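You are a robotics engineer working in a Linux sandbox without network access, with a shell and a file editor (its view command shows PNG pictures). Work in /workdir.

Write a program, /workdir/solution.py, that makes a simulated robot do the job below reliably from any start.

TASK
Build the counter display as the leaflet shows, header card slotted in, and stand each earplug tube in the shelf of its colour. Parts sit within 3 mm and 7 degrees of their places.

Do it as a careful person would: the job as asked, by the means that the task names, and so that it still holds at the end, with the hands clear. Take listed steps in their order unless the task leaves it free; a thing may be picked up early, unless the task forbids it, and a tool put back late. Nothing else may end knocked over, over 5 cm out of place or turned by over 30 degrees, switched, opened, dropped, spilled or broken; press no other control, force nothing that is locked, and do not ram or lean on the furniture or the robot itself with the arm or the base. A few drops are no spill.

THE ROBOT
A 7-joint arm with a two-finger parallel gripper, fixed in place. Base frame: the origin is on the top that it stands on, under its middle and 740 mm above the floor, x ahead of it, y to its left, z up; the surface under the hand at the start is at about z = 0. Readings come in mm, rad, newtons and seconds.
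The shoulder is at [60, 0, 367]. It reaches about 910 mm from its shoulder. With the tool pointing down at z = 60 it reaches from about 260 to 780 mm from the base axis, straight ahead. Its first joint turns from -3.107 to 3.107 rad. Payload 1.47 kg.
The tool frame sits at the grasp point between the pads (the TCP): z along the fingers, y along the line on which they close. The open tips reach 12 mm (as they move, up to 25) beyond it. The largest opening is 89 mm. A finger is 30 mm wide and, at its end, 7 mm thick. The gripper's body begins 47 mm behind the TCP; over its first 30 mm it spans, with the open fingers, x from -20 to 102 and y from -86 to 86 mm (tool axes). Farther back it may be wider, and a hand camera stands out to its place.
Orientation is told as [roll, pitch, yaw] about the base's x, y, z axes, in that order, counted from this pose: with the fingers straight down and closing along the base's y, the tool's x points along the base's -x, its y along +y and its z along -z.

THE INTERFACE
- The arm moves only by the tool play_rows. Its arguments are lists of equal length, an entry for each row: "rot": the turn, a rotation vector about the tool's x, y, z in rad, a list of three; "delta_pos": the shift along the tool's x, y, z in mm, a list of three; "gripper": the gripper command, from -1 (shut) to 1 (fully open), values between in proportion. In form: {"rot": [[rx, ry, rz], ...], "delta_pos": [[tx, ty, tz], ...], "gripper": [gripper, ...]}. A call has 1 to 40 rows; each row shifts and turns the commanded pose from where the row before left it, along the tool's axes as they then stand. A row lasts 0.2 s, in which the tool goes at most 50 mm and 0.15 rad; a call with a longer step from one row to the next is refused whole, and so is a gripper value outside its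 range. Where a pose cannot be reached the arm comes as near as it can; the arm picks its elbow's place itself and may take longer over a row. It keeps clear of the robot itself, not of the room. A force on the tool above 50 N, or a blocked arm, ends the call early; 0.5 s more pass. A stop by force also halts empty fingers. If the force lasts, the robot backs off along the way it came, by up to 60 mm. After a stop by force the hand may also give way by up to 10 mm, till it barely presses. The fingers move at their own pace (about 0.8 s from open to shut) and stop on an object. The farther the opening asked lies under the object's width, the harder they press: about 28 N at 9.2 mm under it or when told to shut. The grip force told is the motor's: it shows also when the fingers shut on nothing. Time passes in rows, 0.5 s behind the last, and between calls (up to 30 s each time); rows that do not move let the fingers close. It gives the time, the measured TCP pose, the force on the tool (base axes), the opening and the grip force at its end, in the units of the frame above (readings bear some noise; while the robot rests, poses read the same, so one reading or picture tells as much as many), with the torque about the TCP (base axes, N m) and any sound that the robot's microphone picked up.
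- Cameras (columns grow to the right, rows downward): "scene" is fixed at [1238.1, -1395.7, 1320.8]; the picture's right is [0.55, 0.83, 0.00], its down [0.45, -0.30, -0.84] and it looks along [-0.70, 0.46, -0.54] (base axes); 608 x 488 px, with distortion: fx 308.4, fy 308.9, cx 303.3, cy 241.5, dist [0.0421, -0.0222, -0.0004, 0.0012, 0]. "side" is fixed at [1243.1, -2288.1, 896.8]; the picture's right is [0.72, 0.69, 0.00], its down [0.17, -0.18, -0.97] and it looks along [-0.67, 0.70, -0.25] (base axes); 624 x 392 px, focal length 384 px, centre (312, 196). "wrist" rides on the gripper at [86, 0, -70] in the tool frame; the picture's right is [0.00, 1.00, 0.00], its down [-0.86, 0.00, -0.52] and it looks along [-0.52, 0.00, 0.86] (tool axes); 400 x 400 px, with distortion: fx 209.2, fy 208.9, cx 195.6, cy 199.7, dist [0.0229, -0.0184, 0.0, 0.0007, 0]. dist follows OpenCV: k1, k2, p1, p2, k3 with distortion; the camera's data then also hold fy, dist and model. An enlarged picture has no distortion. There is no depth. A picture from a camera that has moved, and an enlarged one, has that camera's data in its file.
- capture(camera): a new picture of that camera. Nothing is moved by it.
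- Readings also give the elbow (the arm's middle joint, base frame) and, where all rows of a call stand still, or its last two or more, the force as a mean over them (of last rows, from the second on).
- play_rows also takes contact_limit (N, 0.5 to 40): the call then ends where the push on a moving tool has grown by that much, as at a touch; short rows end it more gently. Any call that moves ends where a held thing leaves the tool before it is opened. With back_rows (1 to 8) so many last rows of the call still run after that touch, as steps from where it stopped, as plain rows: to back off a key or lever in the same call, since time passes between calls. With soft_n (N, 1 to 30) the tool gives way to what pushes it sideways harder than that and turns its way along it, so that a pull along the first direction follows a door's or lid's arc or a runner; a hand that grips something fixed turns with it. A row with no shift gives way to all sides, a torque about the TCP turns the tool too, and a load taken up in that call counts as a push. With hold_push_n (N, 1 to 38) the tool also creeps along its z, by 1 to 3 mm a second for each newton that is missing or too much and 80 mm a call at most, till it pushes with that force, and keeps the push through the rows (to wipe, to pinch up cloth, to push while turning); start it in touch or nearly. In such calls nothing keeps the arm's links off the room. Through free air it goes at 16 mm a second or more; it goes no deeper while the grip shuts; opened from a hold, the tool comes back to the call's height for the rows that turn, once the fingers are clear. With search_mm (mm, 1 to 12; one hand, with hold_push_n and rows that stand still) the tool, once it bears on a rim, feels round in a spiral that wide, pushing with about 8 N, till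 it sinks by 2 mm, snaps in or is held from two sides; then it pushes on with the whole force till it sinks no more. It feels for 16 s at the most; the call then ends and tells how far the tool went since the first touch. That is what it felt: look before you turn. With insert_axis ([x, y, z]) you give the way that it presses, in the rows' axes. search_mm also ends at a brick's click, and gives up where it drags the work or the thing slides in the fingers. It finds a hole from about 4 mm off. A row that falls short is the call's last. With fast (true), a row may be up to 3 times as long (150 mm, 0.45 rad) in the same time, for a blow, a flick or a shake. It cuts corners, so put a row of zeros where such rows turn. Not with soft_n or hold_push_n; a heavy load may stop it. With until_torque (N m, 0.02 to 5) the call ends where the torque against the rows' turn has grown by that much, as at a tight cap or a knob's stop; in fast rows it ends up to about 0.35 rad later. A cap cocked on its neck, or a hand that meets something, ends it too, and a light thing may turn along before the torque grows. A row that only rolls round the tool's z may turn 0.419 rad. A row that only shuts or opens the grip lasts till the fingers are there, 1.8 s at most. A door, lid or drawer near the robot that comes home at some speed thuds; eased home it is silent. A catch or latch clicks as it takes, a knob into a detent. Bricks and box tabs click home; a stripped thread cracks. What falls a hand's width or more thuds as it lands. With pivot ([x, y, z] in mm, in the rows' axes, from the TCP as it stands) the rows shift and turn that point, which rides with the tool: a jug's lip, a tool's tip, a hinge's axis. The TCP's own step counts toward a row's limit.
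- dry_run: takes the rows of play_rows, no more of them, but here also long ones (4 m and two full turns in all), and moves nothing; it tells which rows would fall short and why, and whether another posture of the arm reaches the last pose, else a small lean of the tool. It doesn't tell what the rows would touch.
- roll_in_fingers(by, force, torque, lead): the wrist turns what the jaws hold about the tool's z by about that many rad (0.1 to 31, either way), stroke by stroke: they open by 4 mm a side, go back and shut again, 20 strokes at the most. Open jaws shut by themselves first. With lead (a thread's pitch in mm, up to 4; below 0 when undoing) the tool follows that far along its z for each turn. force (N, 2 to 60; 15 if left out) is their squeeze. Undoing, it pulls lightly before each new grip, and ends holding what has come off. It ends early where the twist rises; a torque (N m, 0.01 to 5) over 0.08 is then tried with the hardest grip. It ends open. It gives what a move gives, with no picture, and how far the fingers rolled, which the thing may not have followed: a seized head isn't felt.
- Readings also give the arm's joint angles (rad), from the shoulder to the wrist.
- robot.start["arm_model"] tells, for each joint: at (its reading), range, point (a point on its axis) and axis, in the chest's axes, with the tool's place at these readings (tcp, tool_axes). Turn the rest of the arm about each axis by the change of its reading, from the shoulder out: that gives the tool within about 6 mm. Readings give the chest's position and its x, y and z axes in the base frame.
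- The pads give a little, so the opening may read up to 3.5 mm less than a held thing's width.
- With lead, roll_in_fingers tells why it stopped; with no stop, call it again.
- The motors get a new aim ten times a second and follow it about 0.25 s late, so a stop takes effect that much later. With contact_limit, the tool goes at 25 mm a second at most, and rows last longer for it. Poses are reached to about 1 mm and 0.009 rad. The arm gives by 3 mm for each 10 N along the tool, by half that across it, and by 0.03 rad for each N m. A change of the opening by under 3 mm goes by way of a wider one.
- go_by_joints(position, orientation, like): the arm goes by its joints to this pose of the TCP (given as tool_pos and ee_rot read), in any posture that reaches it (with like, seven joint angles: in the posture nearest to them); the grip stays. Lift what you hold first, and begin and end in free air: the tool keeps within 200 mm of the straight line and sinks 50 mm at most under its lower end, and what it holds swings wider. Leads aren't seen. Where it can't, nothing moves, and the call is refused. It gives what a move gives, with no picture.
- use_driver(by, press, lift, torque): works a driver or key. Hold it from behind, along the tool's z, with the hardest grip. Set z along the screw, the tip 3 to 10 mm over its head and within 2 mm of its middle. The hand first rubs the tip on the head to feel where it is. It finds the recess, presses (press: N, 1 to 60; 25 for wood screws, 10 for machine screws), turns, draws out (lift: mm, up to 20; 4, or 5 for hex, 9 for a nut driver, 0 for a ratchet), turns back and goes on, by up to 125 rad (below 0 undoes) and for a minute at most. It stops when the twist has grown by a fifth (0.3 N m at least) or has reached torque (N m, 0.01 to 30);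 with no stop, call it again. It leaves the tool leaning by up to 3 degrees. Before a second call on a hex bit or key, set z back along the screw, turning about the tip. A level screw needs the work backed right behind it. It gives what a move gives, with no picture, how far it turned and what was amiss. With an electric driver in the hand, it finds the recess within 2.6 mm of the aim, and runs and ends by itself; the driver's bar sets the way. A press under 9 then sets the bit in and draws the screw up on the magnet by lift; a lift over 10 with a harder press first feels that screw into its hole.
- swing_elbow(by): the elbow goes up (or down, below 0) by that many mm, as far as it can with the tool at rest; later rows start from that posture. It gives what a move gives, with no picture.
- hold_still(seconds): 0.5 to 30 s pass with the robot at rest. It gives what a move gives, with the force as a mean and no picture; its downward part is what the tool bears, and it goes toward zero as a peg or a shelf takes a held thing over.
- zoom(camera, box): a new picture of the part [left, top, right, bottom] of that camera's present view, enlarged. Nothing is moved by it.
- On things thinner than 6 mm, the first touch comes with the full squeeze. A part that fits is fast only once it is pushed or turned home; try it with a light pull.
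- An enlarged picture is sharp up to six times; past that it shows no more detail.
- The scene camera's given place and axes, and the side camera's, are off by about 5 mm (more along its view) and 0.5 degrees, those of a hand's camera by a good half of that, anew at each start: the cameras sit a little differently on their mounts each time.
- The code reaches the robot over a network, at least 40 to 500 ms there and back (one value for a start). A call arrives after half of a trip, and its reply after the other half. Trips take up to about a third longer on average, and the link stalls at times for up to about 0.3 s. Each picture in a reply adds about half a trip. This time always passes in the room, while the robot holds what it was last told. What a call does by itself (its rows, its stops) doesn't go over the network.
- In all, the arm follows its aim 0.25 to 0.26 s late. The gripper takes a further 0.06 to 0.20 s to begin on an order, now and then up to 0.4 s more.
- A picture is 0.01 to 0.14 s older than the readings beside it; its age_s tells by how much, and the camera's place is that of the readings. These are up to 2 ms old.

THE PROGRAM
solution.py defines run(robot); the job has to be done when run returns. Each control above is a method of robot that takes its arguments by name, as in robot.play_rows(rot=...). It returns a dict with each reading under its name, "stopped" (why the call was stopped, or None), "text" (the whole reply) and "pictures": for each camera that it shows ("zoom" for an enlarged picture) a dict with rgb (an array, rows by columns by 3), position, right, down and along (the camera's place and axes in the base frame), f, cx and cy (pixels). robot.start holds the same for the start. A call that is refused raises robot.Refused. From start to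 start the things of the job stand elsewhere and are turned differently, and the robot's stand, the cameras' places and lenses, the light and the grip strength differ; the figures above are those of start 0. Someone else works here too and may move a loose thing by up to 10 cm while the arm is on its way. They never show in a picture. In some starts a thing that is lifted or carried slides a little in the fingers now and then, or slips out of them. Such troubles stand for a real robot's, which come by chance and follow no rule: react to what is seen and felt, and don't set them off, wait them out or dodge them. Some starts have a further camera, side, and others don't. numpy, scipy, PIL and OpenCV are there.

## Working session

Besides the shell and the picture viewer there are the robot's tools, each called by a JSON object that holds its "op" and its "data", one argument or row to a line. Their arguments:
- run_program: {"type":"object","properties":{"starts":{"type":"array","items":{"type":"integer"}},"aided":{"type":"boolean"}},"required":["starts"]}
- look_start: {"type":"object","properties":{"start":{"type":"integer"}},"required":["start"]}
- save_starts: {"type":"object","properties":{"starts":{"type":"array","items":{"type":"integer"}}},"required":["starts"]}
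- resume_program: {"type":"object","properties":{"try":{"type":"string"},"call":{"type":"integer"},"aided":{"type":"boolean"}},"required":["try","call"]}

Start 0 reads:
t: 0.0
tool_pos: [488.7, 207.2, 336.5]
ee_rot: [0.0, 0.0, 0.0]
force: [0.1, 0.2, 0.1]
moment: [0.0, 0.01, 0.01]
opening: 89.0
finger_force: 0.1
joint angles: [0.34, 0.017, 0.112, 1.995, -0.002, 1.131, -2.69]
elbow: [114.3, 22.7, 659.3]
chest position: [-0.1, 0.1, 366.9]
chest axes: [[1.0, -0.0004, 0.0], [0.0004, 1.0, 0.0], [0.0, 0.0, 1.0]]
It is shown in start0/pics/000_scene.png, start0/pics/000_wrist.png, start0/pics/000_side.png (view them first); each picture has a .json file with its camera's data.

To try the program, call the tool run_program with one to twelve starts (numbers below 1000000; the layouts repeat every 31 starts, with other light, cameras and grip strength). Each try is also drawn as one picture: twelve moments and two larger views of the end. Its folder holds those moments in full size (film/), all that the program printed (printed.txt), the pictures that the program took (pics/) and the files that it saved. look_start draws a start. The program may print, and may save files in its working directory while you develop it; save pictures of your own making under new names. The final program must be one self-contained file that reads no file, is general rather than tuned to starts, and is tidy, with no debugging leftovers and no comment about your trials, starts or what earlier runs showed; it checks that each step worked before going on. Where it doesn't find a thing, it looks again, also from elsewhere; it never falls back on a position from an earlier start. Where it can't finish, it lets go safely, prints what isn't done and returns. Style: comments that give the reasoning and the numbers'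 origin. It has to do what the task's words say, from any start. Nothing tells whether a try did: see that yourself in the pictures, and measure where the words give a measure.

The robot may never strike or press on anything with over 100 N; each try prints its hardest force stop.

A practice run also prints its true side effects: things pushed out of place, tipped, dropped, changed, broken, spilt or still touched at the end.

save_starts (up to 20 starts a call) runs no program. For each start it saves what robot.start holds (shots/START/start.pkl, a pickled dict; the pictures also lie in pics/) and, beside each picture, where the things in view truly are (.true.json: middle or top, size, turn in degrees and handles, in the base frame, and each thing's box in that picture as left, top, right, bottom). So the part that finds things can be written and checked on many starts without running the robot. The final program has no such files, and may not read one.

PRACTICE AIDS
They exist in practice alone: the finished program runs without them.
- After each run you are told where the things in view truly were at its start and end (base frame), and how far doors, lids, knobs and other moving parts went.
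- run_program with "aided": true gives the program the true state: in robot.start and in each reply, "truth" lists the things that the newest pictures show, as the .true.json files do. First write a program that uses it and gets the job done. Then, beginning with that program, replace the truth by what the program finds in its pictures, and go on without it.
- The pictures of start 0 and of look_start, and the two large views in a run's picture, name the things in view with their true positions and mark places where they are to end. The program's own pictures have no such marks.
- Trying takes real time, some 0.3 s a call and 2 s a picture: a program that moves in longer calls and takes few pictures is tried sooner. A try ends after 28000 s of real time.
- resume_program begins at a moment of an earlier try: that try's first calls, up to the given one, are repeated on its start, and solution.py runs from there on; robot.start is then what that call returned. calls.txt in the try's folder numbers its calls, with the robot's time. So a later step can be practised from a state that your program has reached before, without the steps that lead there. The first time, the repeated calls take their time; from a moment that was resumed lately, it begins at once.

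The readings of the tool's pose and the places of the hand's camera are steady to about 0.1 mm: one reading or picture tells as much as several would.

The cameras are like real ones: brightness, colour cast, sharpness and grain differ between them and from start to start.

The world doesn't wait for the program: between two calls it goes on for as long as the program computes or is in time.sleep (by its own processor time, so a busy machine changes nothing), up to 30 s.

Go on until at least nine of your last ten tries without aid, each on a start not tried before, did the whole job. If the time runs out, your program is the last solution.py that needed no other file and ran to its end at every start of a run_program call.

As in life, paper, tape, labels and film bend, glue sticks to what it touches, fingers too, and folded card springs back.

```bash
cd /workdir; ls -laR . | head -50; cat start0/pics/*.json; nproc; free -g
```

```text
.:
total 16
drwxr-xr-x  4 agent agent 4096 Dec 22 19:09 .
drwxr-xr-x 22 root  root  4096 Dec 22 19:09 ..
drwxr-xr-x  2 agent agent 4096 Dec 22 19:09 pics
drwxr-xr-x  3 agent agent 4096 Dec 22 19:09 start0

./pics:
total 8
drwxr-xr-x 2 agent agent 4096 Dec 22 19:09 .
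drwxr-xr-x 4 agent agent 4096 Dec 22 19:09 ..

./start0:
total 12
drwxr-xr-x 3 agent agent 4096 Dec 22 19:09 .
drwxr-xr-x 4 agent agent 4096 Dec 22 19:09 ..
drwxr-xr-x 2 agent agent 4096 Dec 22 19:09 pics

./start0/pics:
total 824
drwxr-xr-x 2 agent agent   4096 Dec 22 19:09 .
drwxr-xr-x 3 agent agent   4096 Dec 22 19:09 ..
-rw-r--r-- 1 agent agent    274 Jan  1  1970 000_scene.json
-rw-r--r-- 1 agent agent 352989 Jan  1  1970 000_scene.png
-rw-r--r-- 1 agent agent    196 Jan  1  1970 000_side.json
-rw-r--r-- 1 agent agent 241895 Jan  1  1970 000_side.png
-rw-r--r-- 1 agent agent    269 Jan  1  1970 000_wrist.json
-rw-r--r-- 1 agent agent 217106 Jan  1  1970 000_wrist.png
{"position": [1238.1, -1395.7, 1320.8], "right": [0.5532, 0.833, 0.0], "down": [0.4519, -0.3001, -0.84], "along": [-0.6998, 0.4647, -0.5425], "f": 308.4, "cx": 303.3, "cy": 241.5, "fy": 308.9, "dist": [0.0421, -0.0222, -0.0004, 0.0012, 0], "model": "radial", "age_s": 0.121}{"position": [1243.1, -2288.1, 896.8], "right": [0.7249, 0.6888, 0.0], "down": [0.1725, -0.1815, -0.9681], "along": [-0.6669, 0.7018, -0.2504], "f": 384.5, "cx": 312.0, "cy": 196.0, "age_s": 0.12}{"position": [403.2, 206.8, 406.4], "right": [0.0005, 1.0, -0.0008], "down": [0.8555, -0.0001, 0.5179], "along": [0.5179, -0.0009, -0.8555], "f": 209.2, "cx": 195.6, "cy": 199.7, "fy": 208.9, "dist": [0.0229, -0.0184, 0.0, 0.0007, 0], "model": "radial", "age_s": 0.108}2
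               total        used        free      shared  buff/cache   available
Mem:               3           0           3           0           0           3
Swap:              0           0           0
```

View /workdir/start0/pics/000_scene.png

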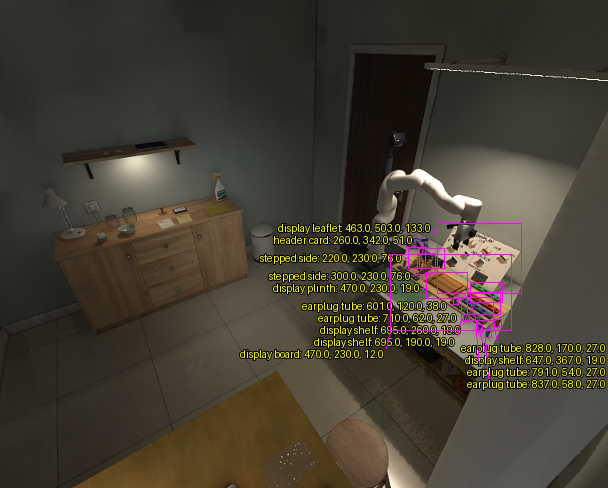

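View /workdir/start0/pics/000_wrist.png

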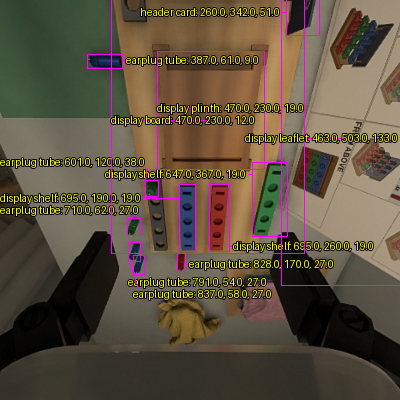

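View /workdir/start0/pics/000_side.png

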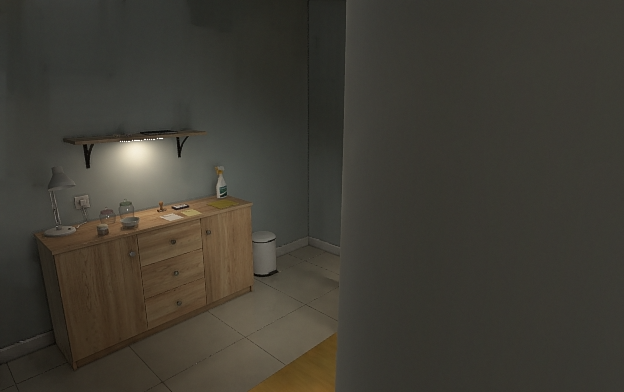

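{"op": "save_starts", "data": {
  "starts": [0,1,2,3,4,5,6,7,8,9,10,11,12,13,14,15]
}}

```text
shots/0: start.pkl, pics/000_scene.true.json, pics/000_wrist.true.json, pics/000_side.true.json
shots/1: start.pkl, pics/000_scene.true.json, pics/000_wrist.true.json, pics/000_side.true.json
shots/2: start.pkl, pics/000_scene.true.json, pics/000_wrist.true.json, pics/000_side.true.json
shots/3: start.pkl, pics/000_scene.true.json, pics/000_wrist.true.json, pics/000_side.true.json
shots/4: start.pkl, pics/000_scene.true.json, pics/000_wrist.true.json, pics/000_side.true.json
shots/5: start.pkl, pics/000_scene.true.json, pics/000_wrist.true.json, pics/000_side.true.json
shots/6: start.pkl, pics/000_scene.true.json, pics/000_wrist.true.json, pics/000_side.true.json
shots/7: start.pkl, pics/000_scene.true.json, pics/000_wrist.true.json
shots/8: start.pkl, pics/000_scene.true.json, pics/000_wrist.true.json, pics/000_side.true.json
shots/9: start.pkl, pics/000_scene.true.json, pics/000_wrist.true.json, pics/000_side.true.json
shots/10: start.pkl, pics/000_scene.true.json, pics/000_wrist.true.json
shots/11: start.pkl, pics/000_scene.true.json, pics/000_wrist.true.json
shots/12: start.pkl, pics/000_scene.true.json, pics/000_wrist.true.json, pics/000_side.true.json
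shots/13: start.pkl, pics/000_scene.true.json, pics/000_wrist.true.json
shots/14: start.pkl, pics/000_scene.true.json, pics/000_wrist.true.json, pics/000_side.true.json
shots/15: start.pkl, pics/000_scene.true.json, pics/000_wrist.true.json
```

```bash
cd /workdir; ls -R shots/0; python3 -c "
import json,pickle
for c in ['scene','wrist']:
    d=json.load(open(f'shots/0/pics/000_{c}.true.json'))
    print(c)
    for x in (d if isinstance(d,list) else d.items()): print(x)
s=pickle.load(open('shots/0/start.pkl','rb'))
for k,v in s.items():
    if k!='pictures': print(k,v)
    else: print({c:list(p.keys()) for c,p in v.items()})
"
```

```text
shots/0:
pics
start.pkl

shots/0/pics:
000_scene.json
000_scene.png
000_scene.true.json
000_side.json
000_side.png
000_side.true.json
000_wrist.json
000_wrist.png
000_wrist.true.json
scene
('time_s', 0.0)
('things', [{'name': 'stepped side', 'centre': [220.0, 230.0, 76.0], 'size': [5.0, 130.0, 130.0], 'yaw': 0.0, 'tilt': 0, 'foot_top_z': [11.0, 141.0], 'box': [408, 247, 425, 268]}, {'name': 'stepped side', 'centre': [300.0, 230.0, 76.0], 'size': [5.0, 130.0, 130.0], 'yaw': 0.0, 'tilt': 0, 'foot_top_z': [11.0, 141.0], 'box': [417, 253, 435, 274]}, {'name': 'display shelf', 'centre': [695.0, 260.0, 19.0], 'size': [180.0, 34.0, 15.0], 'yaw': 0.0, 'tilt': 0, 'foot_top_z': [11.0, 26.0], 'box': [467, 292, 500, 314]}, {'name': 'earplug tube', 'centre': [828.0, 170.0, 27.0], 'size': [18.0, 18.0, 54.0], 'yaw': -165.0, 'tilt': 0, 'foot_top_z': [0.0, 54.0], 'box': [494, 319, 501, 327]}, {'name': 'display shelf', 'centre': [647.0, 367.0, 19.0], 'size': [180.0, 34.0, 15.0], 'yaw': 178.0, 'tilt': 0, 'foot_top_z': [11.0, 26.0], 'box': [470, 282, 502, 302]}, {'name': 'earplug tube', 'centre': [710.0, 62.0, 27.0], 'size': [18.0, 18.0, 54.0], 'yaw': -4.0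, 'tilt': 0, 'foot_top_z': [0.0, 54.0], 'box': [463, 314, 469, 321]}, {'name': 'earplug tube', 'centre': [601.0, 120.0, 38.0], 'size': [18.0, 18.0, 54.0], 'yaw': 50.0, 'tilt': 0, 'foot_top_z': [11.0, 65.0], 'box': [453, 297, 458, 304]}, {'name': 'display shelf', 'centre': [695.0, 190.0, 19.0], 'size': [180.0, 34.0, 15.0], 'yaw': 0.0, 'tilt': 0, 'foot_top_z': [11.0, 26.0], 'box': [461, 297, 493, 320]}, {'name': 'earplug tube', 'centre': [791.0, 54.0, 27.0], 'size': [18.0, 18.0, 54.0], 'yaw': -124.0, 'tilt': 0, 'foot_top_z': [0.0, 54.0], 'box': [476, 324, 482, 332]}, {'name': 'earplug tube', 'centre': [387.0, 61.0, 9.0], 'size': [18.0, 18.0, 54.0], 'yaw': 178.0, 'tilt': 90, 'foot_top_z': [-2.0, 19.0]}, {'name': 'earplug tube', 'centre': [837.0, 58.0, 27.0], 'size': [18.0, 18.0, 54.0], 'yaw': 129.0, 'tilt': 0, 'foot_top_z': [0.0, 54.0], 'box': [485, 329, 491, 337]}, {'name': 'header card', 'centre': [260.0, 342.0, 51.0], 'size': [190.0, 3.0, 80.0], 'yaw': 0.0, 'tilt': 0, 'foot_top_z': [11.0, 91.0], 'box': [419, 248, 444, 268]}, {'name': 'display plinth', 'centre': [470.0, 230.0, 19.0], 'size': [190.0, 160.0, 16.0], 'yaw': 0.0, 'tilt': 0, 'foot_top_z': [11.0, 27.0], 'box': [426, 272, 467, 298]}, {'name': 'display board', 'centre': [470.0, 230.0, 12.0], 'size': [680.0, 280.0, 23.0], 'yaw': 0.0, 'tilt': 0, 'foot_top_z': [0.0, 23.0], 'box': [390, 254, 511, 330]}, {'name': 'display leaflet', 'centre': [463.0, 503.0, 133.0], 'size': [420.0, 193.0, 265.0], 'yaw': 0.0, 'tilt': 0, 'foot_top_z': [0.0, 265.0], 'box': [437, 223, 521, 293]}])
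wrist
('time_s', 0.0)
('things', [{'name': 'stepped side', 'centre': [220.0, 230.0, 76.0], 'size': [5.0, 130.0, 130.0], 'yaw': 0.0, 'tilt': 0, 'foot_top_z': [11.0, 141.0]}, {'name': 'stepped side', 'centre': [300.0, 230.0, 76.0], 'size': [5.0, 130.0, 130.0], 'yaw': 0.0, 'tilt': 0, 'foot_top_z': [11.0, 141.0]}, {'name': 'display shelf', 'centre': [695.0, 260.0, 19.0], 'size': [180.0, 34.0, 15.0], 'yaw': 0.0, 'tilt': 0, 'foot_top_z': [11.0, 26.0], 'box': [209, 184, 229, 251]}, {'name': 'earplug tube', 'centre': [828.0, 170.0, 27.0], 'size': [18.0, 18.0, 54.0], 'yaw': -165.0, 'tilt': 0, 'foot_top_z': [0.0, 54.0], 'box': [177, 253, 185, 271]}, {'name': 'display shelf', 'centre': [647.0, 367.0, 19.0], 'size': [180.0, 34.0, 15.0], 'yaw': 178.0, 'tilt': 0, 'foot_top_z': [11.0, 26.0], 'box': [252, 162, 287, 236]}, {'name': 'earplug tube', 'centre': [710.0, 62.0, 27.0], 'size': [18.0, 18.0, 54.0], 'yaw': -4.0, 'tilt': 0, 'foot_top_z': [0.0, 54.0], 'box': [127, 218, 140, 235]}, {'name': 'earplug tube', 'centre': [601.0, 120.0, 38.0], 'size': [18.0, 18.0, 54.0], 'yaw': 50.0, 'tilt': 0, 'foot_top_z': [11.0, 65.0], 'box': [145, 180, 158, 196]}, {'name': 'display shelf', 'centre': [695.0, 190.0, 19.0], 'size': [180.0, 34.0, 15.0], 'yaw': 0.0, 'tilt': 0, 'foot_top_z': [11.0, 26.0], 'box': [179, 184, 195, 251]}, {'name': 'earplug tube', 'centre': [791.0, 54.0, 27.0], 'size': [18.0, 18.0, 54.0], 'yaw': -124.0, 'tilt': 0, 'foot_top_z': [0.0, 54.0], 'box': [128, 242, 140, 261]}, {'name': 'earplug tube', 'centre': [387.0, 61.0, 9.0], 'size': [18.0, 18.0, 54.0], 'yaw': 178.0, 'tilt': 90, 'foot_top_z': [-2.0, 19.0], 'box': [87, 54, 122, 68]}, {'name': 'earplug tube', 'centre': [837.0, 58.0, 27.0], 'size': [18.0, 18.0, 54.0], 'yaw': 129.0, 'tilt': 0, 'foot_top_z': [0.0, 54.0], 'box': [133, 255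, 144, 274]}, {'name': 'header card', 'centre': [260.0, 342.0, 51.0], 'size': [190.0, 3.0, 80.0], 'yaw': 0.0, 'tilt': 0, 'foot_top_z': [11.0, 91.0], 'box': [286, -11, 319, 35]}, {'name': 'display plinth', 'centre': [470.0, 230.0, 19.0], 'size': [190.0, 160.0, 16.0], 'yaw': 0.0, 'tilt': 0, 'foot_top_z': [11.0, 27.0], 'box': [157, 51, 264, 169]}, {'name': 'display board', 'centre': [470.0, 230.0, 12.0], 'size': [680.0, 280.0, 23.0], 'yaw': 0.0, 'tilt': 0, 'foot_top_z': [0.0, 23.0], 'box': [111, -11, 304, 253]}, {'name': 'display leaflet', 'centre': [463.0, 503.0, 133.0], 'size': [420.0, 193.0, 265.0], 'yaw': 0.0, 'tilt': 0, 'foot_top_z': [0.0, 265.0], 'box': [281, -11, 407, 285]}])
stopped None
text t: 0.0
tool_pos: [488.7, 207.2, 336.5]
ee_rot: [0.0, 0.0, 0.0]
force: [0.1, 0.2, 0.1]
moment: [0.0, 0.01, 0.01]
opening: 89.0
finger_force: 0.1
joint angles: [0.34, 0.017, 0.112, 1.995, -0.002, 1.131, -2.69]
elbow: [114.3, 22.7, 659.3]
chest position: [-0.1, 0.1, 366.9]
chest axes: [[1.0, -0.0004, 0.0], [0.0004, 1.0, 0.0], [0.0, 0.0, 1.0]]
t 0.0
tool_pos [488.7, 207.2, 336.5]
ee_rot [0.0, 0.0, 0.0]
force [0.1, 0.2, 0.1]
moment [0.0, 0.01, 0.01]
opening 89.0
finger_force 0.1
joint angles [0.34, 0.017, 0.112, 1.995, -0.002, 1.131, -2.69]
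elbow [114.3, 22.7, 659.3]
chest position [-0.1, 0.1, 366.9]
chest axes [[1.0, -0.0004, 0.0], [0.0004, 1.0, 0.0], [0.0, 0.0, 1.0]]
{'scene': ['position', 'right', 'down', 'along', 'f', 'cx', 'cy', 'fy', 'dist', 'model', 'age_s', 'rgb'], 'wrist': ['position', 'right', 'down', 'along', 'f', 'cx', 'cy', 'fy', 'dist', 'model', 'age_s', 'rgb'], 'side': ['position', 'right', 'down', 'along', 'f', 'cx', 'cy', 'age_s', 'rgb']}
arm_model {'at': [0.33999, 0.01658, 0.11153, 1.99421, -0.00209, 1.1308, -2.68868], 'range': [[-3.05433, 3.05433], [-2.02458, 2.05949], [-3.05433, 3.05433], [-0.05236, 3.15905], [-3.05433, 3.05433], [-1.65806, 3.10669], [-3.05433, 3.05433]], 'point': [[60.0, 0.0, 0.0], [60.0, 0.0, 0.0], [64.6, 1.6, 293.0], [111.8, 24.5, 292.1], [420.3, 174.3, 216.4], [420.3, 174.3, 216.4], [488.6, 207.5, 119.4]], 'axis': [[0.0, 0.0, 1.0], [-0.3335, 0.9428, 0.0], [0.0156, 0.0055, 0.9999], [-0.4364, 0.8998, 0.0018], [0.8138, 0.3956, -0.4258], [-0.4372, 0.8994, -0.0001], [0.0001, 0.0, -1.0]], 'slides': [False, False, False, False, False, False, False], 'tcp': [488.7, 207.5, -30.4], 'tool_axes': [[-1.0, 0.0004, -0.0001], [0.0004, 1.0, 0.0], [0.0001, 0.0, -1.0]]}
```

{"op": "save_starts", "data": {
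  "starts": [16,17,18,19,20,21,22,23,24,25,26,27,28,29,30]
}}

```text
shots/16: start.pkl, pics/000_scene.true.json, pics/000_wrist.true.json, pics/000_side.true.json
shots/17: start.pkl, pics/000_scene.true.json, pics/000_wrist.true.json, pics/000_side.true.json
shots/18: start.pkl, pics/000_scene.true.json, pics/000_wrist.true.json, pics/000_side.true.json
shots/19: start.pkl, pics/000_scene.true.json, pics/000_wrist.true.json, pics/000_side.true.json
shots/20: start.pkl, pics/000_scene.true.json, pics/000_wrist.true.json, pics/000_side.true.json
shots/21: start.pkl, pics/000_scene.true.json, pics/000_wrist.true.json, pics/000_side.true.json
shots/22: start.pkl, pics/000_scene.true.json, pics/000_wrist.true.json
shots/23: start.pkl, pics/000_scene.true.json, pics/000_wrist.true.json, pics/000_side.true.json
shots/24: start.pkl, pics/000_scene.true.json, pics/000_wrist.true.json
shots/25: start.pkl, pics/000_scene.true.json, pics/000_wrist.true.json, pics/000_side.true.json
shots/26: start.pkl, pics/000_scene.true.json, pics/000_wrist.true.json, pics/000_side.true.json
shots/27: start.pkl, pics/000_scene.true.json, pics/000_wrist.true.json, pics/000_side.true.json
shots/28: start.pkl, pics/000_scene.true.json, pics/000_wrist.true.json
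shots/29: start.pkl, pics/000_scene.true.json, pics/000_wrist.true.json, pics/000_side.true.json
shots/30: start.pkl, pics/000_scene.true.json, pics/000_wrist.true.json
```

```bash
cd /workdir; mkdir -p v; cat > mont.py <<'E'
import sys
from PIL import Image, ImageDraw
def mont(files,out,cols=4,scale=1,labels=None):
    ims=[Image.open(f).convert('RGB') if isinstance(f,str) else f for f in files]
    ims=[i.resize((int(i.width*scale),int(i.height*scale)),Image.LANCZOS) for i in ims]
    w=max(i.width for i in ims);h=max(i.height for i in ims)
    rows=(len(ims)+cols-1)//cols
    M=Image.new('RGB',(w*cols,h*rows))
    d=ImageDraw.Draw(M)
    for k,i in enumerate(ims):
        M.paste(i,((k%cols)*w,(k//cols)*h))
        d.text(((k%cols)*w+3,(k//cols)*h+3),str(labels[k] if labels else (files[k][-22:] if isinstance(files[k],str) else k)),fill=(255,255,0))
    M.save(out)
if __name__=='__main__':
    mont(sys.argv[4:],sys.argv[1],int(sys.argv[2]),float(sys.argv[3]))
E
python3 -c "
from mont import mont
mont([f'shots/{i}/pics/000_wrist.png' for i in range(12)],'v/m1.png',4,1,list(range(12)))
mont([f'shots/{i}/pics/000_scene.png' for i in range(12)],'v/m2.png',3,1,list(range(12)))
"
```

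```text
(no output)
```

View /workdir/v/m1.png

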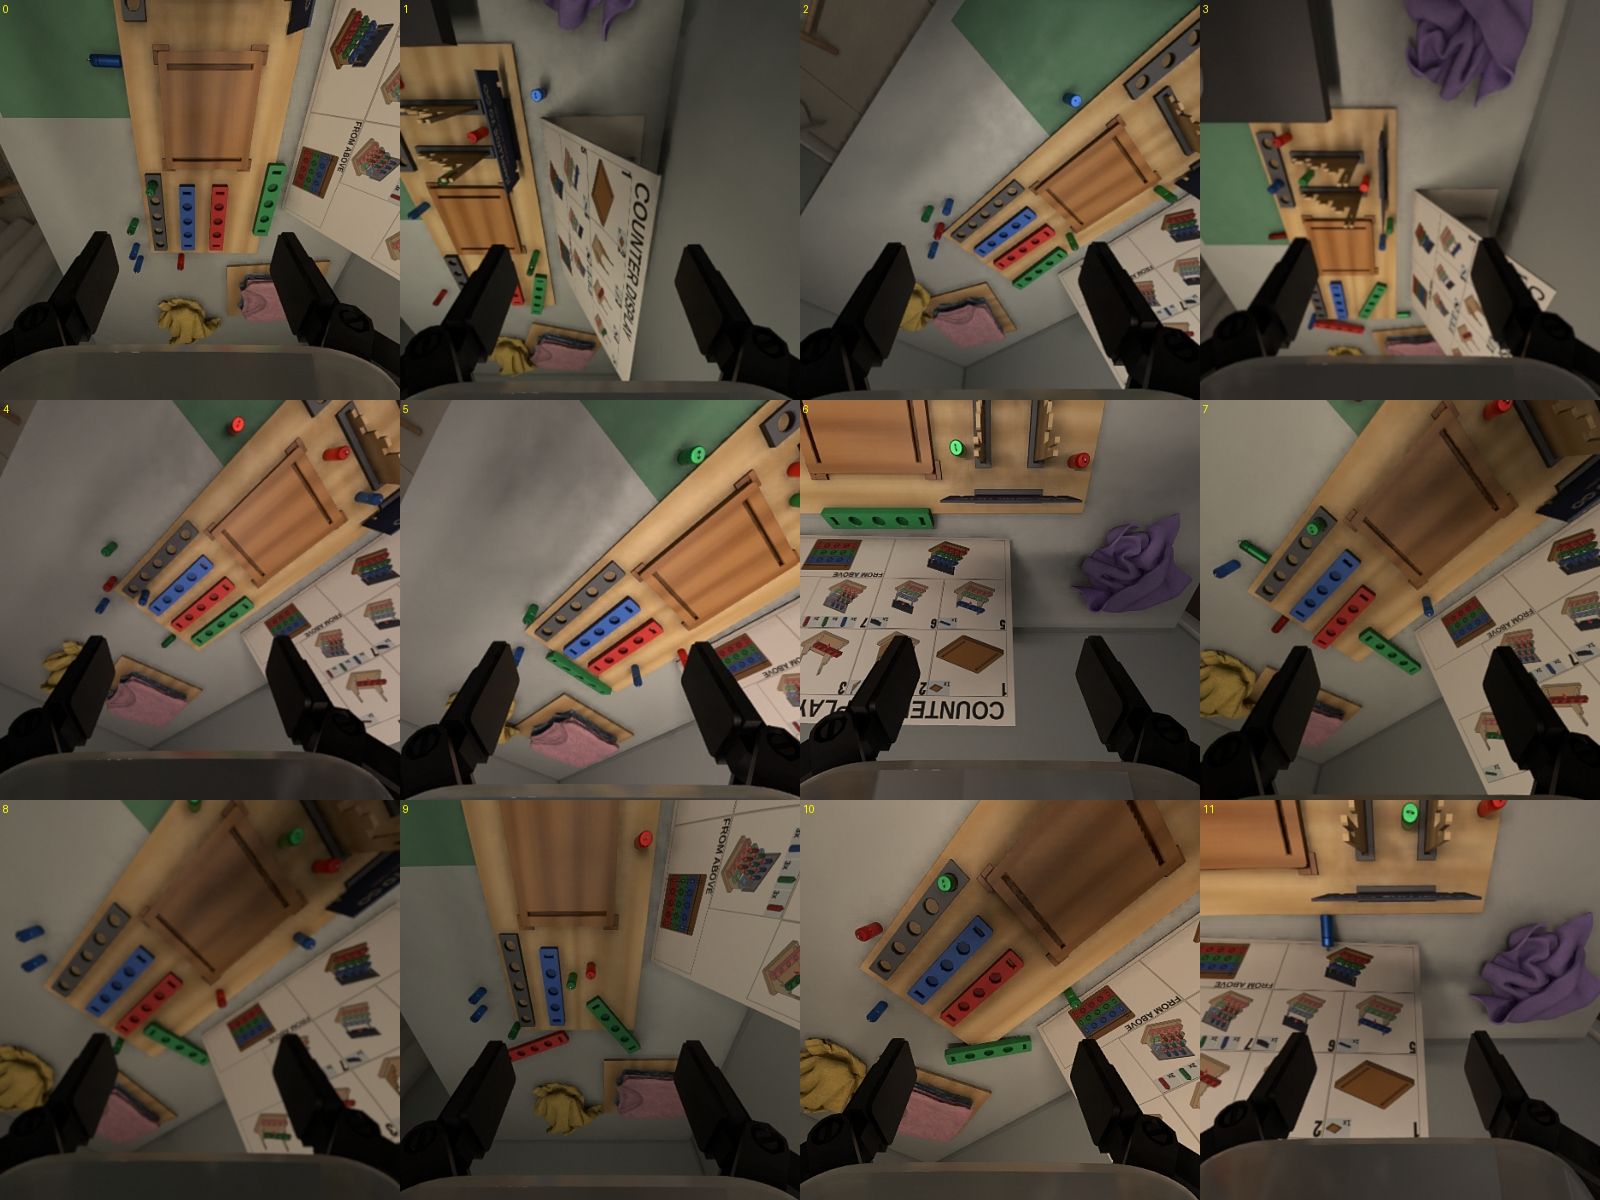

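View /workdir/v/m2.png

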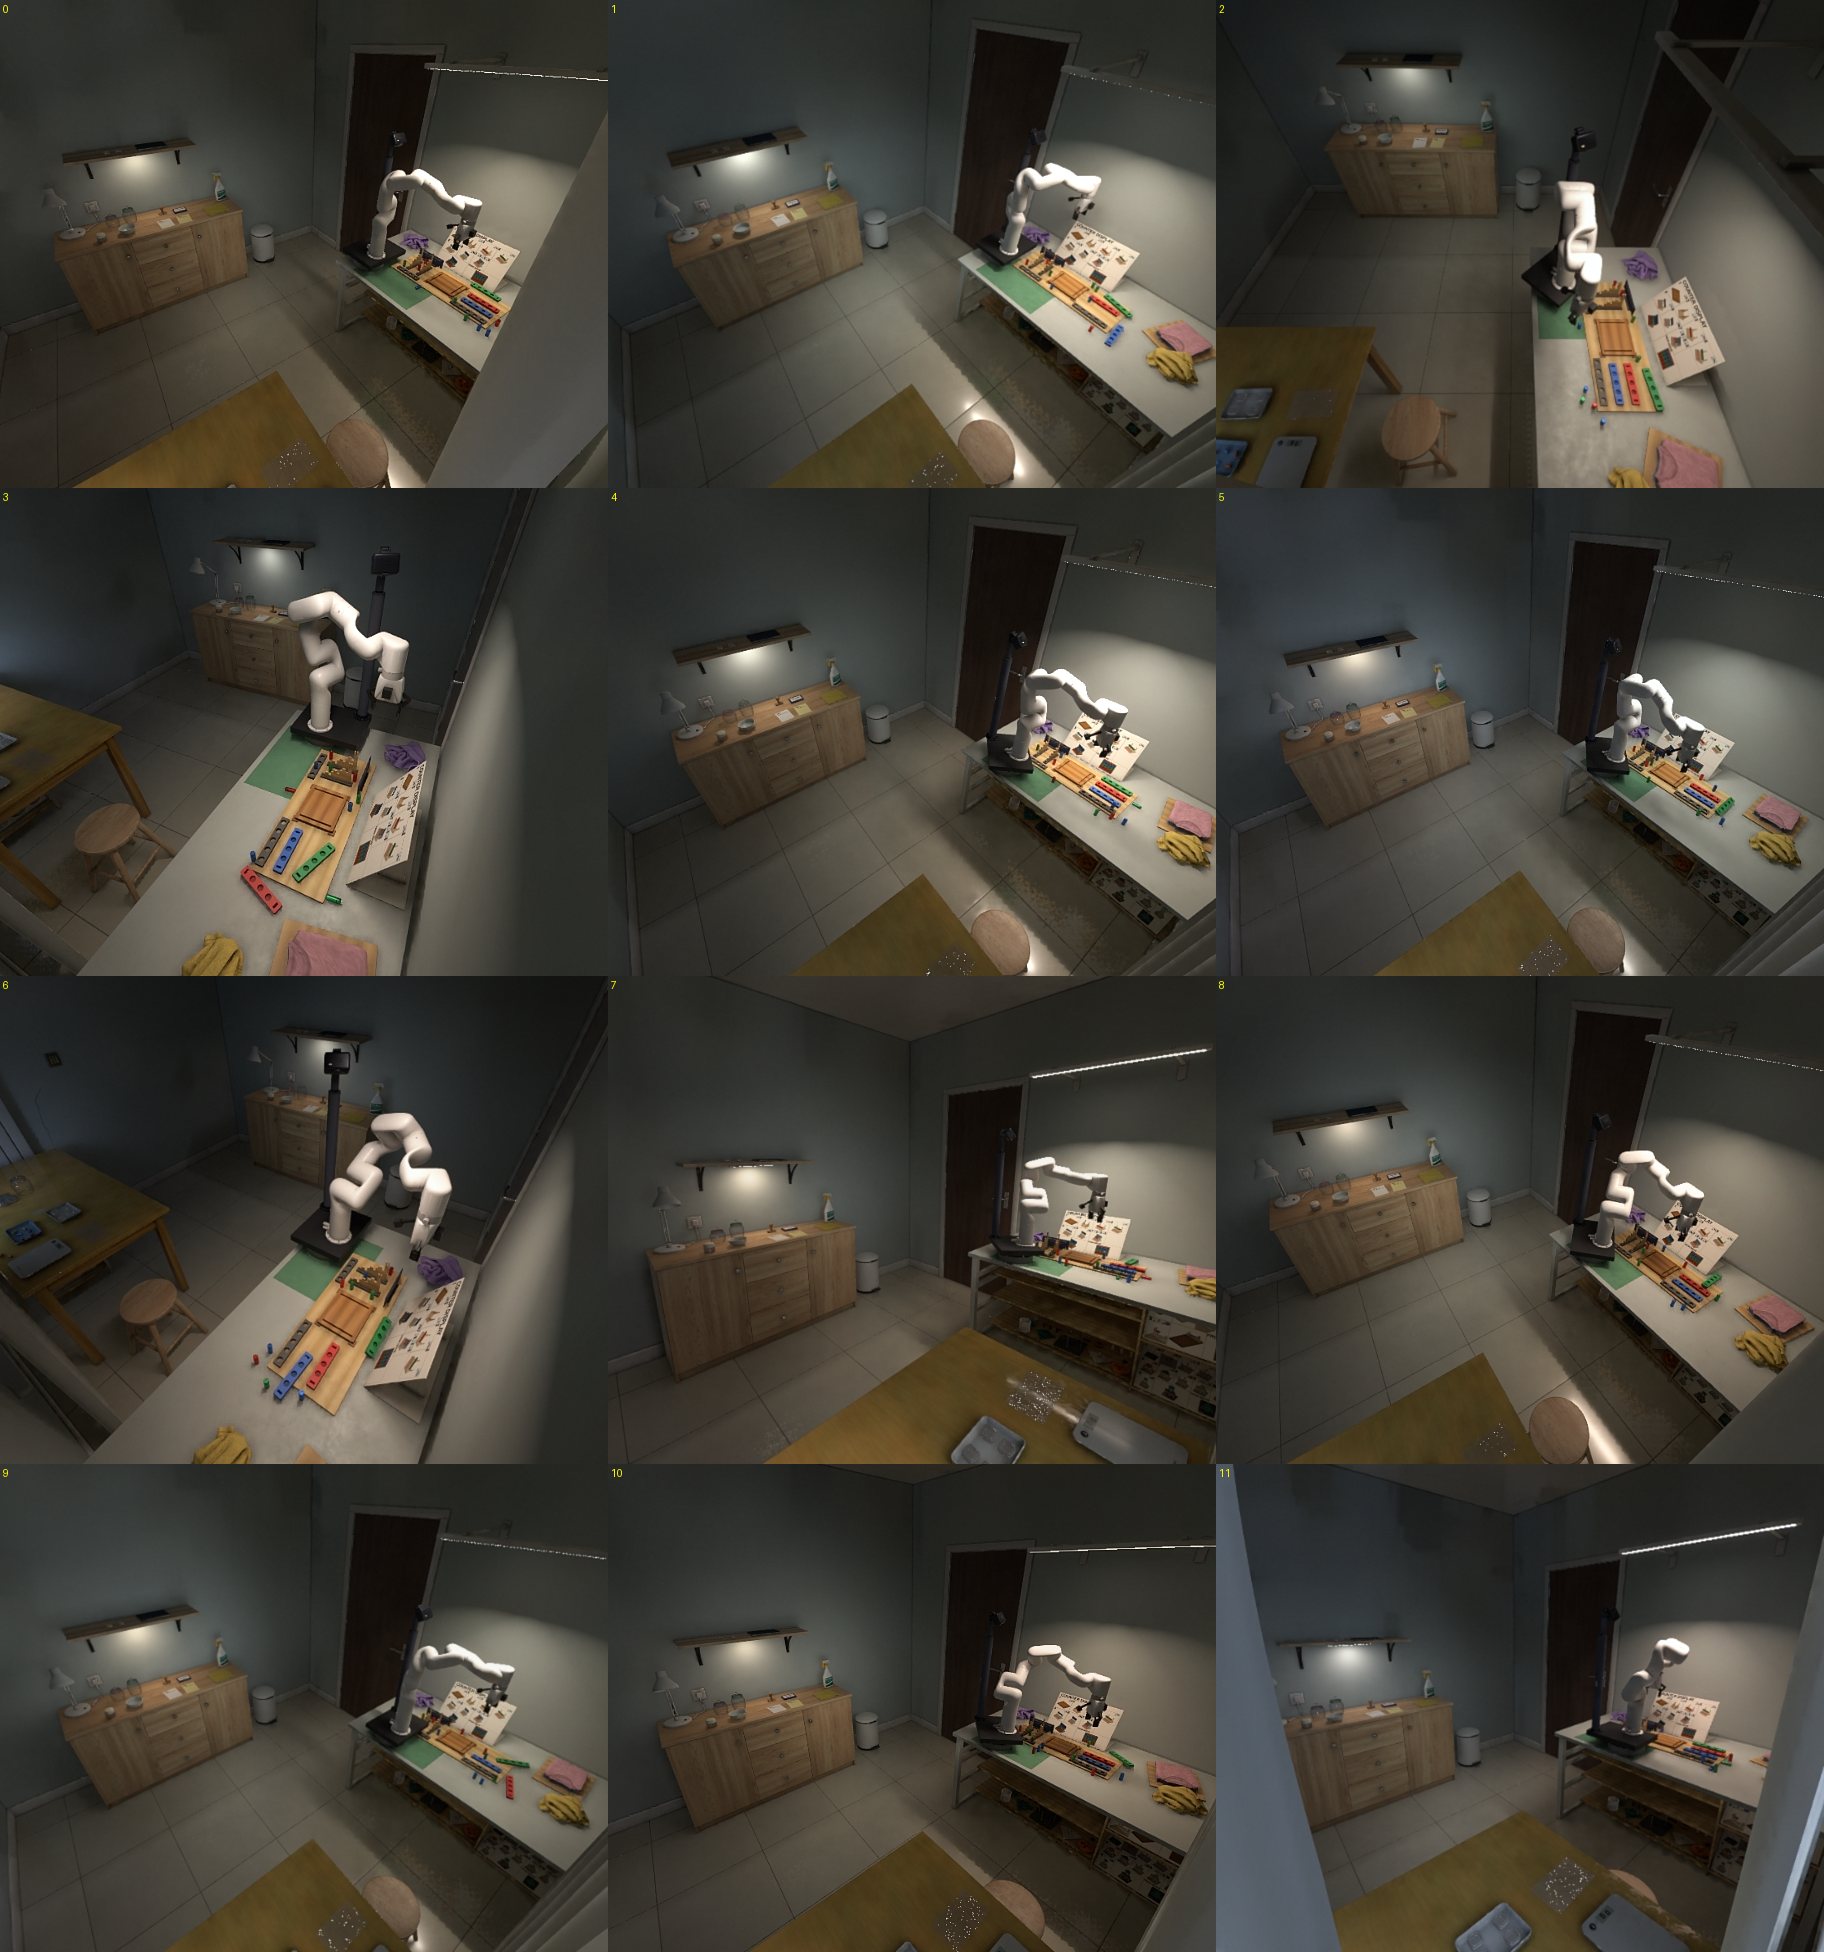

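```bash
cd /workdir; cat > tab.py <<'E'
import json,pickle,glob,numpy as np
for i in range(31):
    th={}
    for f in glob.glob(f'shots/{i}/pics/*.true.json'):
        for t in json.load(open(f))['things']:
            th[(t['name'],tuple(t['centre']))]=t
    s=pickle.load(open(f'shots/{i}/start.pkl','rb'))
    b=[t for t in th.values() if t['name']=='display board'][0]
    a=np.radians(b['yaw']);R=np.array([[np.cos(a),np.sin(a)],[-np.sin(a),np.cos(a)]])
    L=lambda p:(R@(np.array(p[:2])-b['centre'][:2])).round().astype(int).tolist()
    print(i,'board',b['centre'],b['yaw'],'robot@',L([0,0]),'tool',s['tool_pos'],s['ee_rot'][2],'f',round(s['pictures']['wrist']['f']),s['pictures']['wrist']['rgb'].shape[:2])
    o={}
    for t in th.values():
        if t['name']=='display board':continue
        o.setdefault(t['name'],[]).append(f"{L(t['centre'])+[int(t['centre'][2])]}y{int((t['yaw']-b['yaw']+180)%360-180)}"+(f"T{t['tilt']}" if t['tilt'] else '')+f"r{int(np.hypot(*t['centre'][:2]))}")
    for k in ['display shelf','earplug tube']: print('    ',k[-5:],' '.join(o[k]).replace(', ',','))
    print('    ',' '.join(k[-6:]+':'+' '.join(x.split('r')[0] for x in v) for k,v in o.items() if k not in['display shelf','earplug tube']).replace(', ',','))
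E
python3 tab.py
```

```text
0 board [470.0, 230.0, 12.0] 0.0 robot@ [-470, -230] tool [488.7, 207.2, 336.5] 0.0 f 209 (400, 400)
     shelf [225,30,19]y0r742 [177,137,19]y178r743 [225,-40,19]y0r720
      tube [358,-60,27]y-165r845 [240,-168,27]y-4r712 [131,-110,38]y50r612 [321,-176,27]y-124r792 [-83,-169,9]y178T90r391 [367,-172,27]y129r839
     d side:[-250,0,76]y0 [-170,0,76]y0 r card:[-210,112,51]y0 plinth:[0,0,19]y0 eaflet:[-7,273,133]y0Traceback (most recent call last):
  File "/workdir/tab.py", line 8, in <module>
    b=[t for t in th.values() if t['name']=='display board'][0]
      ~~~~~~~~~~~~~~~~~~~~~~~~~~~~~~~~~~~~~~~~~~~~~~~~~~~~~~^^^
IndexError: list index out of range
```

```bash
cd /workdir; python3 -c "
import json
for i in (1,2,3):
  for t in json.load(open(f'shots/{i}/pics/000_scene.true.json'))['things']: print(t)
  print()
"
```

```text
{'name': 'stepped side', 'centre': [220.0, 130.0, 76.0], 'size': [5.0, 130.0, 130.0], 'yaw': 0.0, 'tilt': 0, 'foot_top_z': [11.0, 141.0], 'box': [422, 247, 439, 268]}
{'name': 'stepped side', 'centre': [300.0, 130.0, 76.0], 'size': [5.0, 130.0, 130.0], 'yaw': 0.0, 'tilt': 0, 'foot_top_z': [11.0, 141.0], 'box': [431, 253, 449, 274]}
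{'name': 'display shelf', 'centre': [695.0, 160.0, 19.0], 'size': [180.0, 34.0, 15.0], 'yaw': 0.0, 'tilt': 0, 'foot_top_z': [11.0, 26.0], 'box': [480, 294, 512, 317]}
{'name': 'earplug tube', 'centre': [746.0, -67.0, 27.0], 'size': [18.0, 18.0, 54.0], 'yaw': 117.0, 'tilt': 0, 'foot_top_z': [0.0, 54.0], 'box': [480, 325, 486, 333]}
{'name': 'earplug tube', 'centre': [183.0, 70.0, 38.0], 'size': [18.0, 18.0, 54.0], 'yaw': 153.0, 'tilt': 0, 'foot_top_z': [11.0, 65.0]}
{'name': 'earplug tube', 'centre': [262.0, 192.0, 38.0], 'size': [18.0, 18.0, 54.0], 'yaw': -116.0, 'tilt': 0, 'foot_top_z': [11.0, 65.0]}
{'name': 'display shelf', 'centre': [745.0, 227.0, 19.0], 'size': [180.0, 34.0, 15.0], 'yaw': -12.0, 'tilt': 0, 'foot_top_z': [11.0, 26.0], 'box': [496, 294, 525, 318]}
{'name': 'earplug tube', 'centre': [344.0, 111.0, 38.0], 'size': [18.0, 18.0, 54.0], 'yaw': -80.0, 'tilt': 0, 'foot_top_z': [11.0, 65.0]}
{'name': 'earplug tube', 'centre': [570.0, 245.0, 38.0], 'size': [18.0, 18.0, 54.0], 'yaw': -97.0, 'tilt': 0, 'foot_top_z': [11.0, 65.0], 'box': [482, 282, 488, 288]}
{'name': 'earplug tube', 'centre': [602.0, 233.0, 38.0], 'size': [18.0, 18.0, 54.0], 'yaw': 1.0, 'tilt': 0, 'foot_top_z': [11.0, 65.0], 'box': [486, 286, 491, 292]}
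{'name': 'display shelf', 'centre': [843.0, 16.0, 8.0], 'size': [180.0, 34.0, 15.0], 'yaw': 97.0, 'tilt': 0, 'foot_top_z': [0.0, 15.0], 'box': [496, 324, 516, 347]}
{'name': 'earplug tube', 'centre': [625.0, 118.0, 38.0], 'size': [18.0, 18.0, 54.0], 'yaw': 132.0, 'tilt': 0, 'foot_top_z': [11.0, 65.0], 'box': [479, 296, 485, 303]}
{'name': 'earplug tube', 'centre': [199.0, 306.0, 27.0], 'size': [18.0, 18.0, 54.0], 'yaw': 2.0, 'tilt': 0, 'foot_top_z': [0.0, 54.0]}
{'name': 'earplug tube', 'centre': [424.0, 18.0, 38.0], 'size': [18.0, 18.0, 54.0], 'yaw': -83.0, 'tilt': 0, 'foot_top_z': [11.0, 65.0]}
{'name': 'header card', 'centre': [260.0, 242.0, 51.0], 'size': [190.0, 3.0, 80.0], 'yaw': 0.0, 'tilt': 0, 'foot_top_z': [11.0, 91.0], 'box': [432, 246, 458, 268]}
{'name': 'display leaflet', 'centre': [447.0, 397.0, 133.0], 'size': [420.0, 193.0, 265.0], 'yaw': 1.0, 'tilt': 0, 'foot_top_z': [0.0, 265.0], 'box': [447, 221, 532, 293]}

{'name': 'stepped side', 'centre': [247.0, 148.0, 76.0], 'size': [5.0, 130.0, 130.0], 'yaw': -45.0, 'tilt': 0, 'foot_top_z': [11.0, 141.0], 'box': [380, 281, 406, 296]}
{'name': 'stepped side', 'centre': [304.0, 92.0, 76.0], 'size': [5.0, 130.0, 130.0], 'yaw': -45.0, 'tilt': 0, 'foot_top_z': [11.0, 141.0], 'box': [381, 294, 410, 308]}
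{'name': 'display shelf', 'centre': [605.0, -166.0, 19.0], 'size': [180.0, 34.0, 15.0], 'yaw': -45.0, 'tilt': 0, 'foot_top_z': [11.0, 26.0], 'box': [407, 363, 424, 406]}
{'name': 'earplug tube', 'centre': [542.0, -367.0, 27.0], 'size': [18.0, 18.0, 54.0], 'yaw': -71.0, 'tilt': 0, 'foot_top_z': [0.0, 54.0], 'box': [375, 402, 381, 409]}
{'name': 'earplug tube', 'centre': [308.0, 211.0, 38.0], 'size': [18.0, 18.0, 54.0], 'yaw': -41.0, 'tilt': 0, 'foot_top_z': [11.0, 65.0], 'box': [403, 290, 409, 296]}
{'name': 'display shelf', 'centre': [683.0, -119.0, 19.0], 'size': [180.0, 34.0, 15.0], 'yaw': 141.0, 'tilt': 0, 'foot_top_z': [11.0, 26.0], 'box': [426, 368, 449, 411]}
{'name': 'earplug tube', 'centre': [438.0, 112.0, 38.0], 'size': [18.0, 18.0, 54.0], 'yaw': -91.0, 'tilt': 0, 'foot_top_z': [11.0, 65.0], 'box': [414, 316, 420, 323]}
{'name': 'earplug tube', 'centre': [567.0, -54.0, 38.0], 'size': [18.0, 18.0, 54.0], 'yaw': 37.0, 'tilt': 0, 'foot_top_z': [11.0, 65.0], 'box': [419, 355, 426, 363]}
{'name': 'earplug tube', 'centre': [494.0, -386.0, 27.0], 'size': [18.0, 18.0, 54.0], 'yaw': 60.0, 'tilt': 0, 'foot_top_z': [0.0, 54.0], 'box': [363, 397, 369, 404]}
{'name': 'display shelf', 'centre': [555.0, -216.0, 19.0], 'size': [180.0, 34.0, 15.0], 'yaw': -45.0, 'tilt': 0, 'foot_top_z': [11.0, 26.0], 'box': [392, 363, 408, 405]}
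{'name': 'earplug tube', 'centre': [475.0, -338.0, 27.0], 'size': [18.0, 18.0, 54.0], 'yaw': -173.0, 'tilt': 0, 'foot_top_z': [0.0, 54.0], 'box': [366, 386, 372, 393]}
{'name': 'earplug tube', 'centre': [264.0, -108.0, 27.0], 'size': [18.0, 18.0, 54.0], 'yaw': -120.0, 'tilt': 0, 'foot_top_z': [0.0, 54.0], 'box': [361, 322, 366, 329]}
{'name': 'earplug tube', 'centre': [605.0, -391.0, 27.0], 'size': [18.0, 18.0, 54.0], 'yaw': -9.0, 'tilt': 0, 'foot_top_z': [0.0, 54.0], 'box': [384, 418, 390, 426]}
{'name': 'header card', 'centre': [355.0, 199.0, 51.0], 'size': [190.0, 3.0, 80.0], 'yaw': -45.0, 'tilt': 0, 'foot_top_z': [11.0, 91.0], 'box': [407, 279, 420, 317]}
{'name': 'display plinth', 'centre': [424.0, -28.0, 19.0], 'size': [190.0, 160.0, 16.0], 'yaw': -45.0, 'tilt': 0, 'foot_top_z': [11.0, 27.0], 'box': [380, 319, 420, 357]}
{'name': 'display board', 'centre': [424.0, -28.0, 12.0], 'size': [680.0, 280.0, 23.0], 'yaw': -45.0, 'tilt': 0, 'foot_top_z': [0.0, 23.0], 'box': [367, 283, 447, 413]}

{'name': 'stepped side', 'centre': [220.0, 180.0, 76.0], 'size': [5.0, 130.0, 130.0], 'yaw': 0.0, 'tilt': 0, 'foot_top_z': [11.0, 141.0], 'box': [329, 263, 358, 285]}
{'name': 'stepped side', 'centre': [300.0, 180.0, 76.0], 'size': [5.0, 130.0, 130.0], 'yaw': 0.0, 'tilt': 0, 'foot_top_z': [11.0, 141.0], 'box': [323, 275, 353, 296]}
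{'name': 'display shelf', 'centre': [854.0, 116.0, 13.0], 'size': [180.0, 34.0, 15.0], 'yaw': -110.0, 'tilt': 7, 'foot_top_z': [0.0, 26.0], 'box': [240, 377, 282, 427]}
{'name': 'earplug tube', 'centre': [435.0, 12.0, 9.0], 'size': [18.0, 18.0, 54.0], 'yaw': 7.0, 'tilt': 90, 'foot_top_z': [-4.0, 21.0], 'box': [284, 299, 296, 305]}
{'name': 'earplug tube', 'centre': [269.0, 255.0, 38.0], 'size': [18.0, 18.0, 54.0], 'yaw': 153.0, 'tilt': 0, 'foot_top_z': [11.0, 65.0], 'box': [353, 285, 358, 294]}
{'name': 'earplug tube', 'centre': [180.0, 109.0, 38.0], 'size': [18.0, 18.0, 54.0], 'yaw': 56.0, 'tilt': 0, 'foot_top_z': [11.0, 65.0], 'box': [329, 263, 333, 272]}
{'name': 'display shelf', 'centre': [698.0, 243.0, 19.0], 'size': [180.0, 34.0, 15.0], 'yaw': -23.0, 'tilt': 0, 'foot_top_z': [11.0, 26.0], 'box': [292, 354, 335, 395]}
{'name': 'earplug tube', 'centre': [258.0, 136.0, 38.0], 'size': [18.0, 18.0, 54.0], 'yaw': 144.0, 'tilt': 0, 'foot_top_z': [11.0, 65.0], 'box': [328, 275, 332, 285]}
{'name': 'earplug tube', 'centre': [783.0, 350.0, 9.0], 'size': [18.0, 18.0, 54.0], 'yaw': 5.0, 'tilt': 90, 'foot_top_z': [-4.0, 21.0], 'box': [326, 406, 343, 417]}
{'name': 'earplug tube', 'centre': [380.0, 305.0, 38.0], 'size': [18.0, 18.0, 54.0], 'yaw': -172.0, 'tilt': 0, 'foot_top_z': [11.0, 65.0], 'box': [356, 306, 361, 316]}
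{'name': 'display shelf', 'centre': [695.0, 140.0, 19.0], 'size': [180.0, 34.0, 15.0], 'yaw': 0.0, 'tilt': 0, 'foot_top_z': [11.0, 26.0], 'box': [272, 339, 303, 387]}
{'name': 'earplug tube', 'centre': [778.0, 43.0, 38.0], 'size': [18.0, 18.0, 54.0], 'yaw': -115.0, 'tilt': 0, 'foot_top_z': [11.0, 65.0], 'box': [250, 363, 256, 375]}
{'name': 'earplug tube', 'centre': [276.0, 70.0, 38.0], 'size': [18.0, 18.0, 54.0], 'yaw': 25.0, 'tilt': 0, 'foot_top_z': [11.0, 65.0], 'box': [314, 273, 318, 281]}
{'name': 'earplug tube', 'centre': [432.0, 286.0, 38.0], 'size': [18.0, 18.0, 54.0], 'yaw': 83.0, 'tilt': 0, 'foot_top_z': [11.0, 65.0], 'box': [347, 314, 353, 324]}
{'name': 'header card', 'centre': [260.0, 292.0, 51.0], 'size': [190.0, 3.0, 80.0], 'yaw': 0.0, 'tilt': 0, 'foot_top_z': [11.0, 91.0], 'box': [357, 267, 372, 307]}
{'name': 'towel', 'centre': [14.0, 435.0, 20.0], 'corners': [[-39.0, 321.0, 3.0], [112.0, 399.0, 22.0], [14.0, 522.0, 13.0], [-109.0, 448.0, 14.0]], 'top_z': 58.0, 'own_corners': [[35.0, 338.0, 26.0], [-39.0, 321.0, 3.0], [-36.0, 368.0, 14.0], [128.0, 462.0, 12.0]], 'lies_open': 0.27, 'box': [384, 253, 426, 285]}
```

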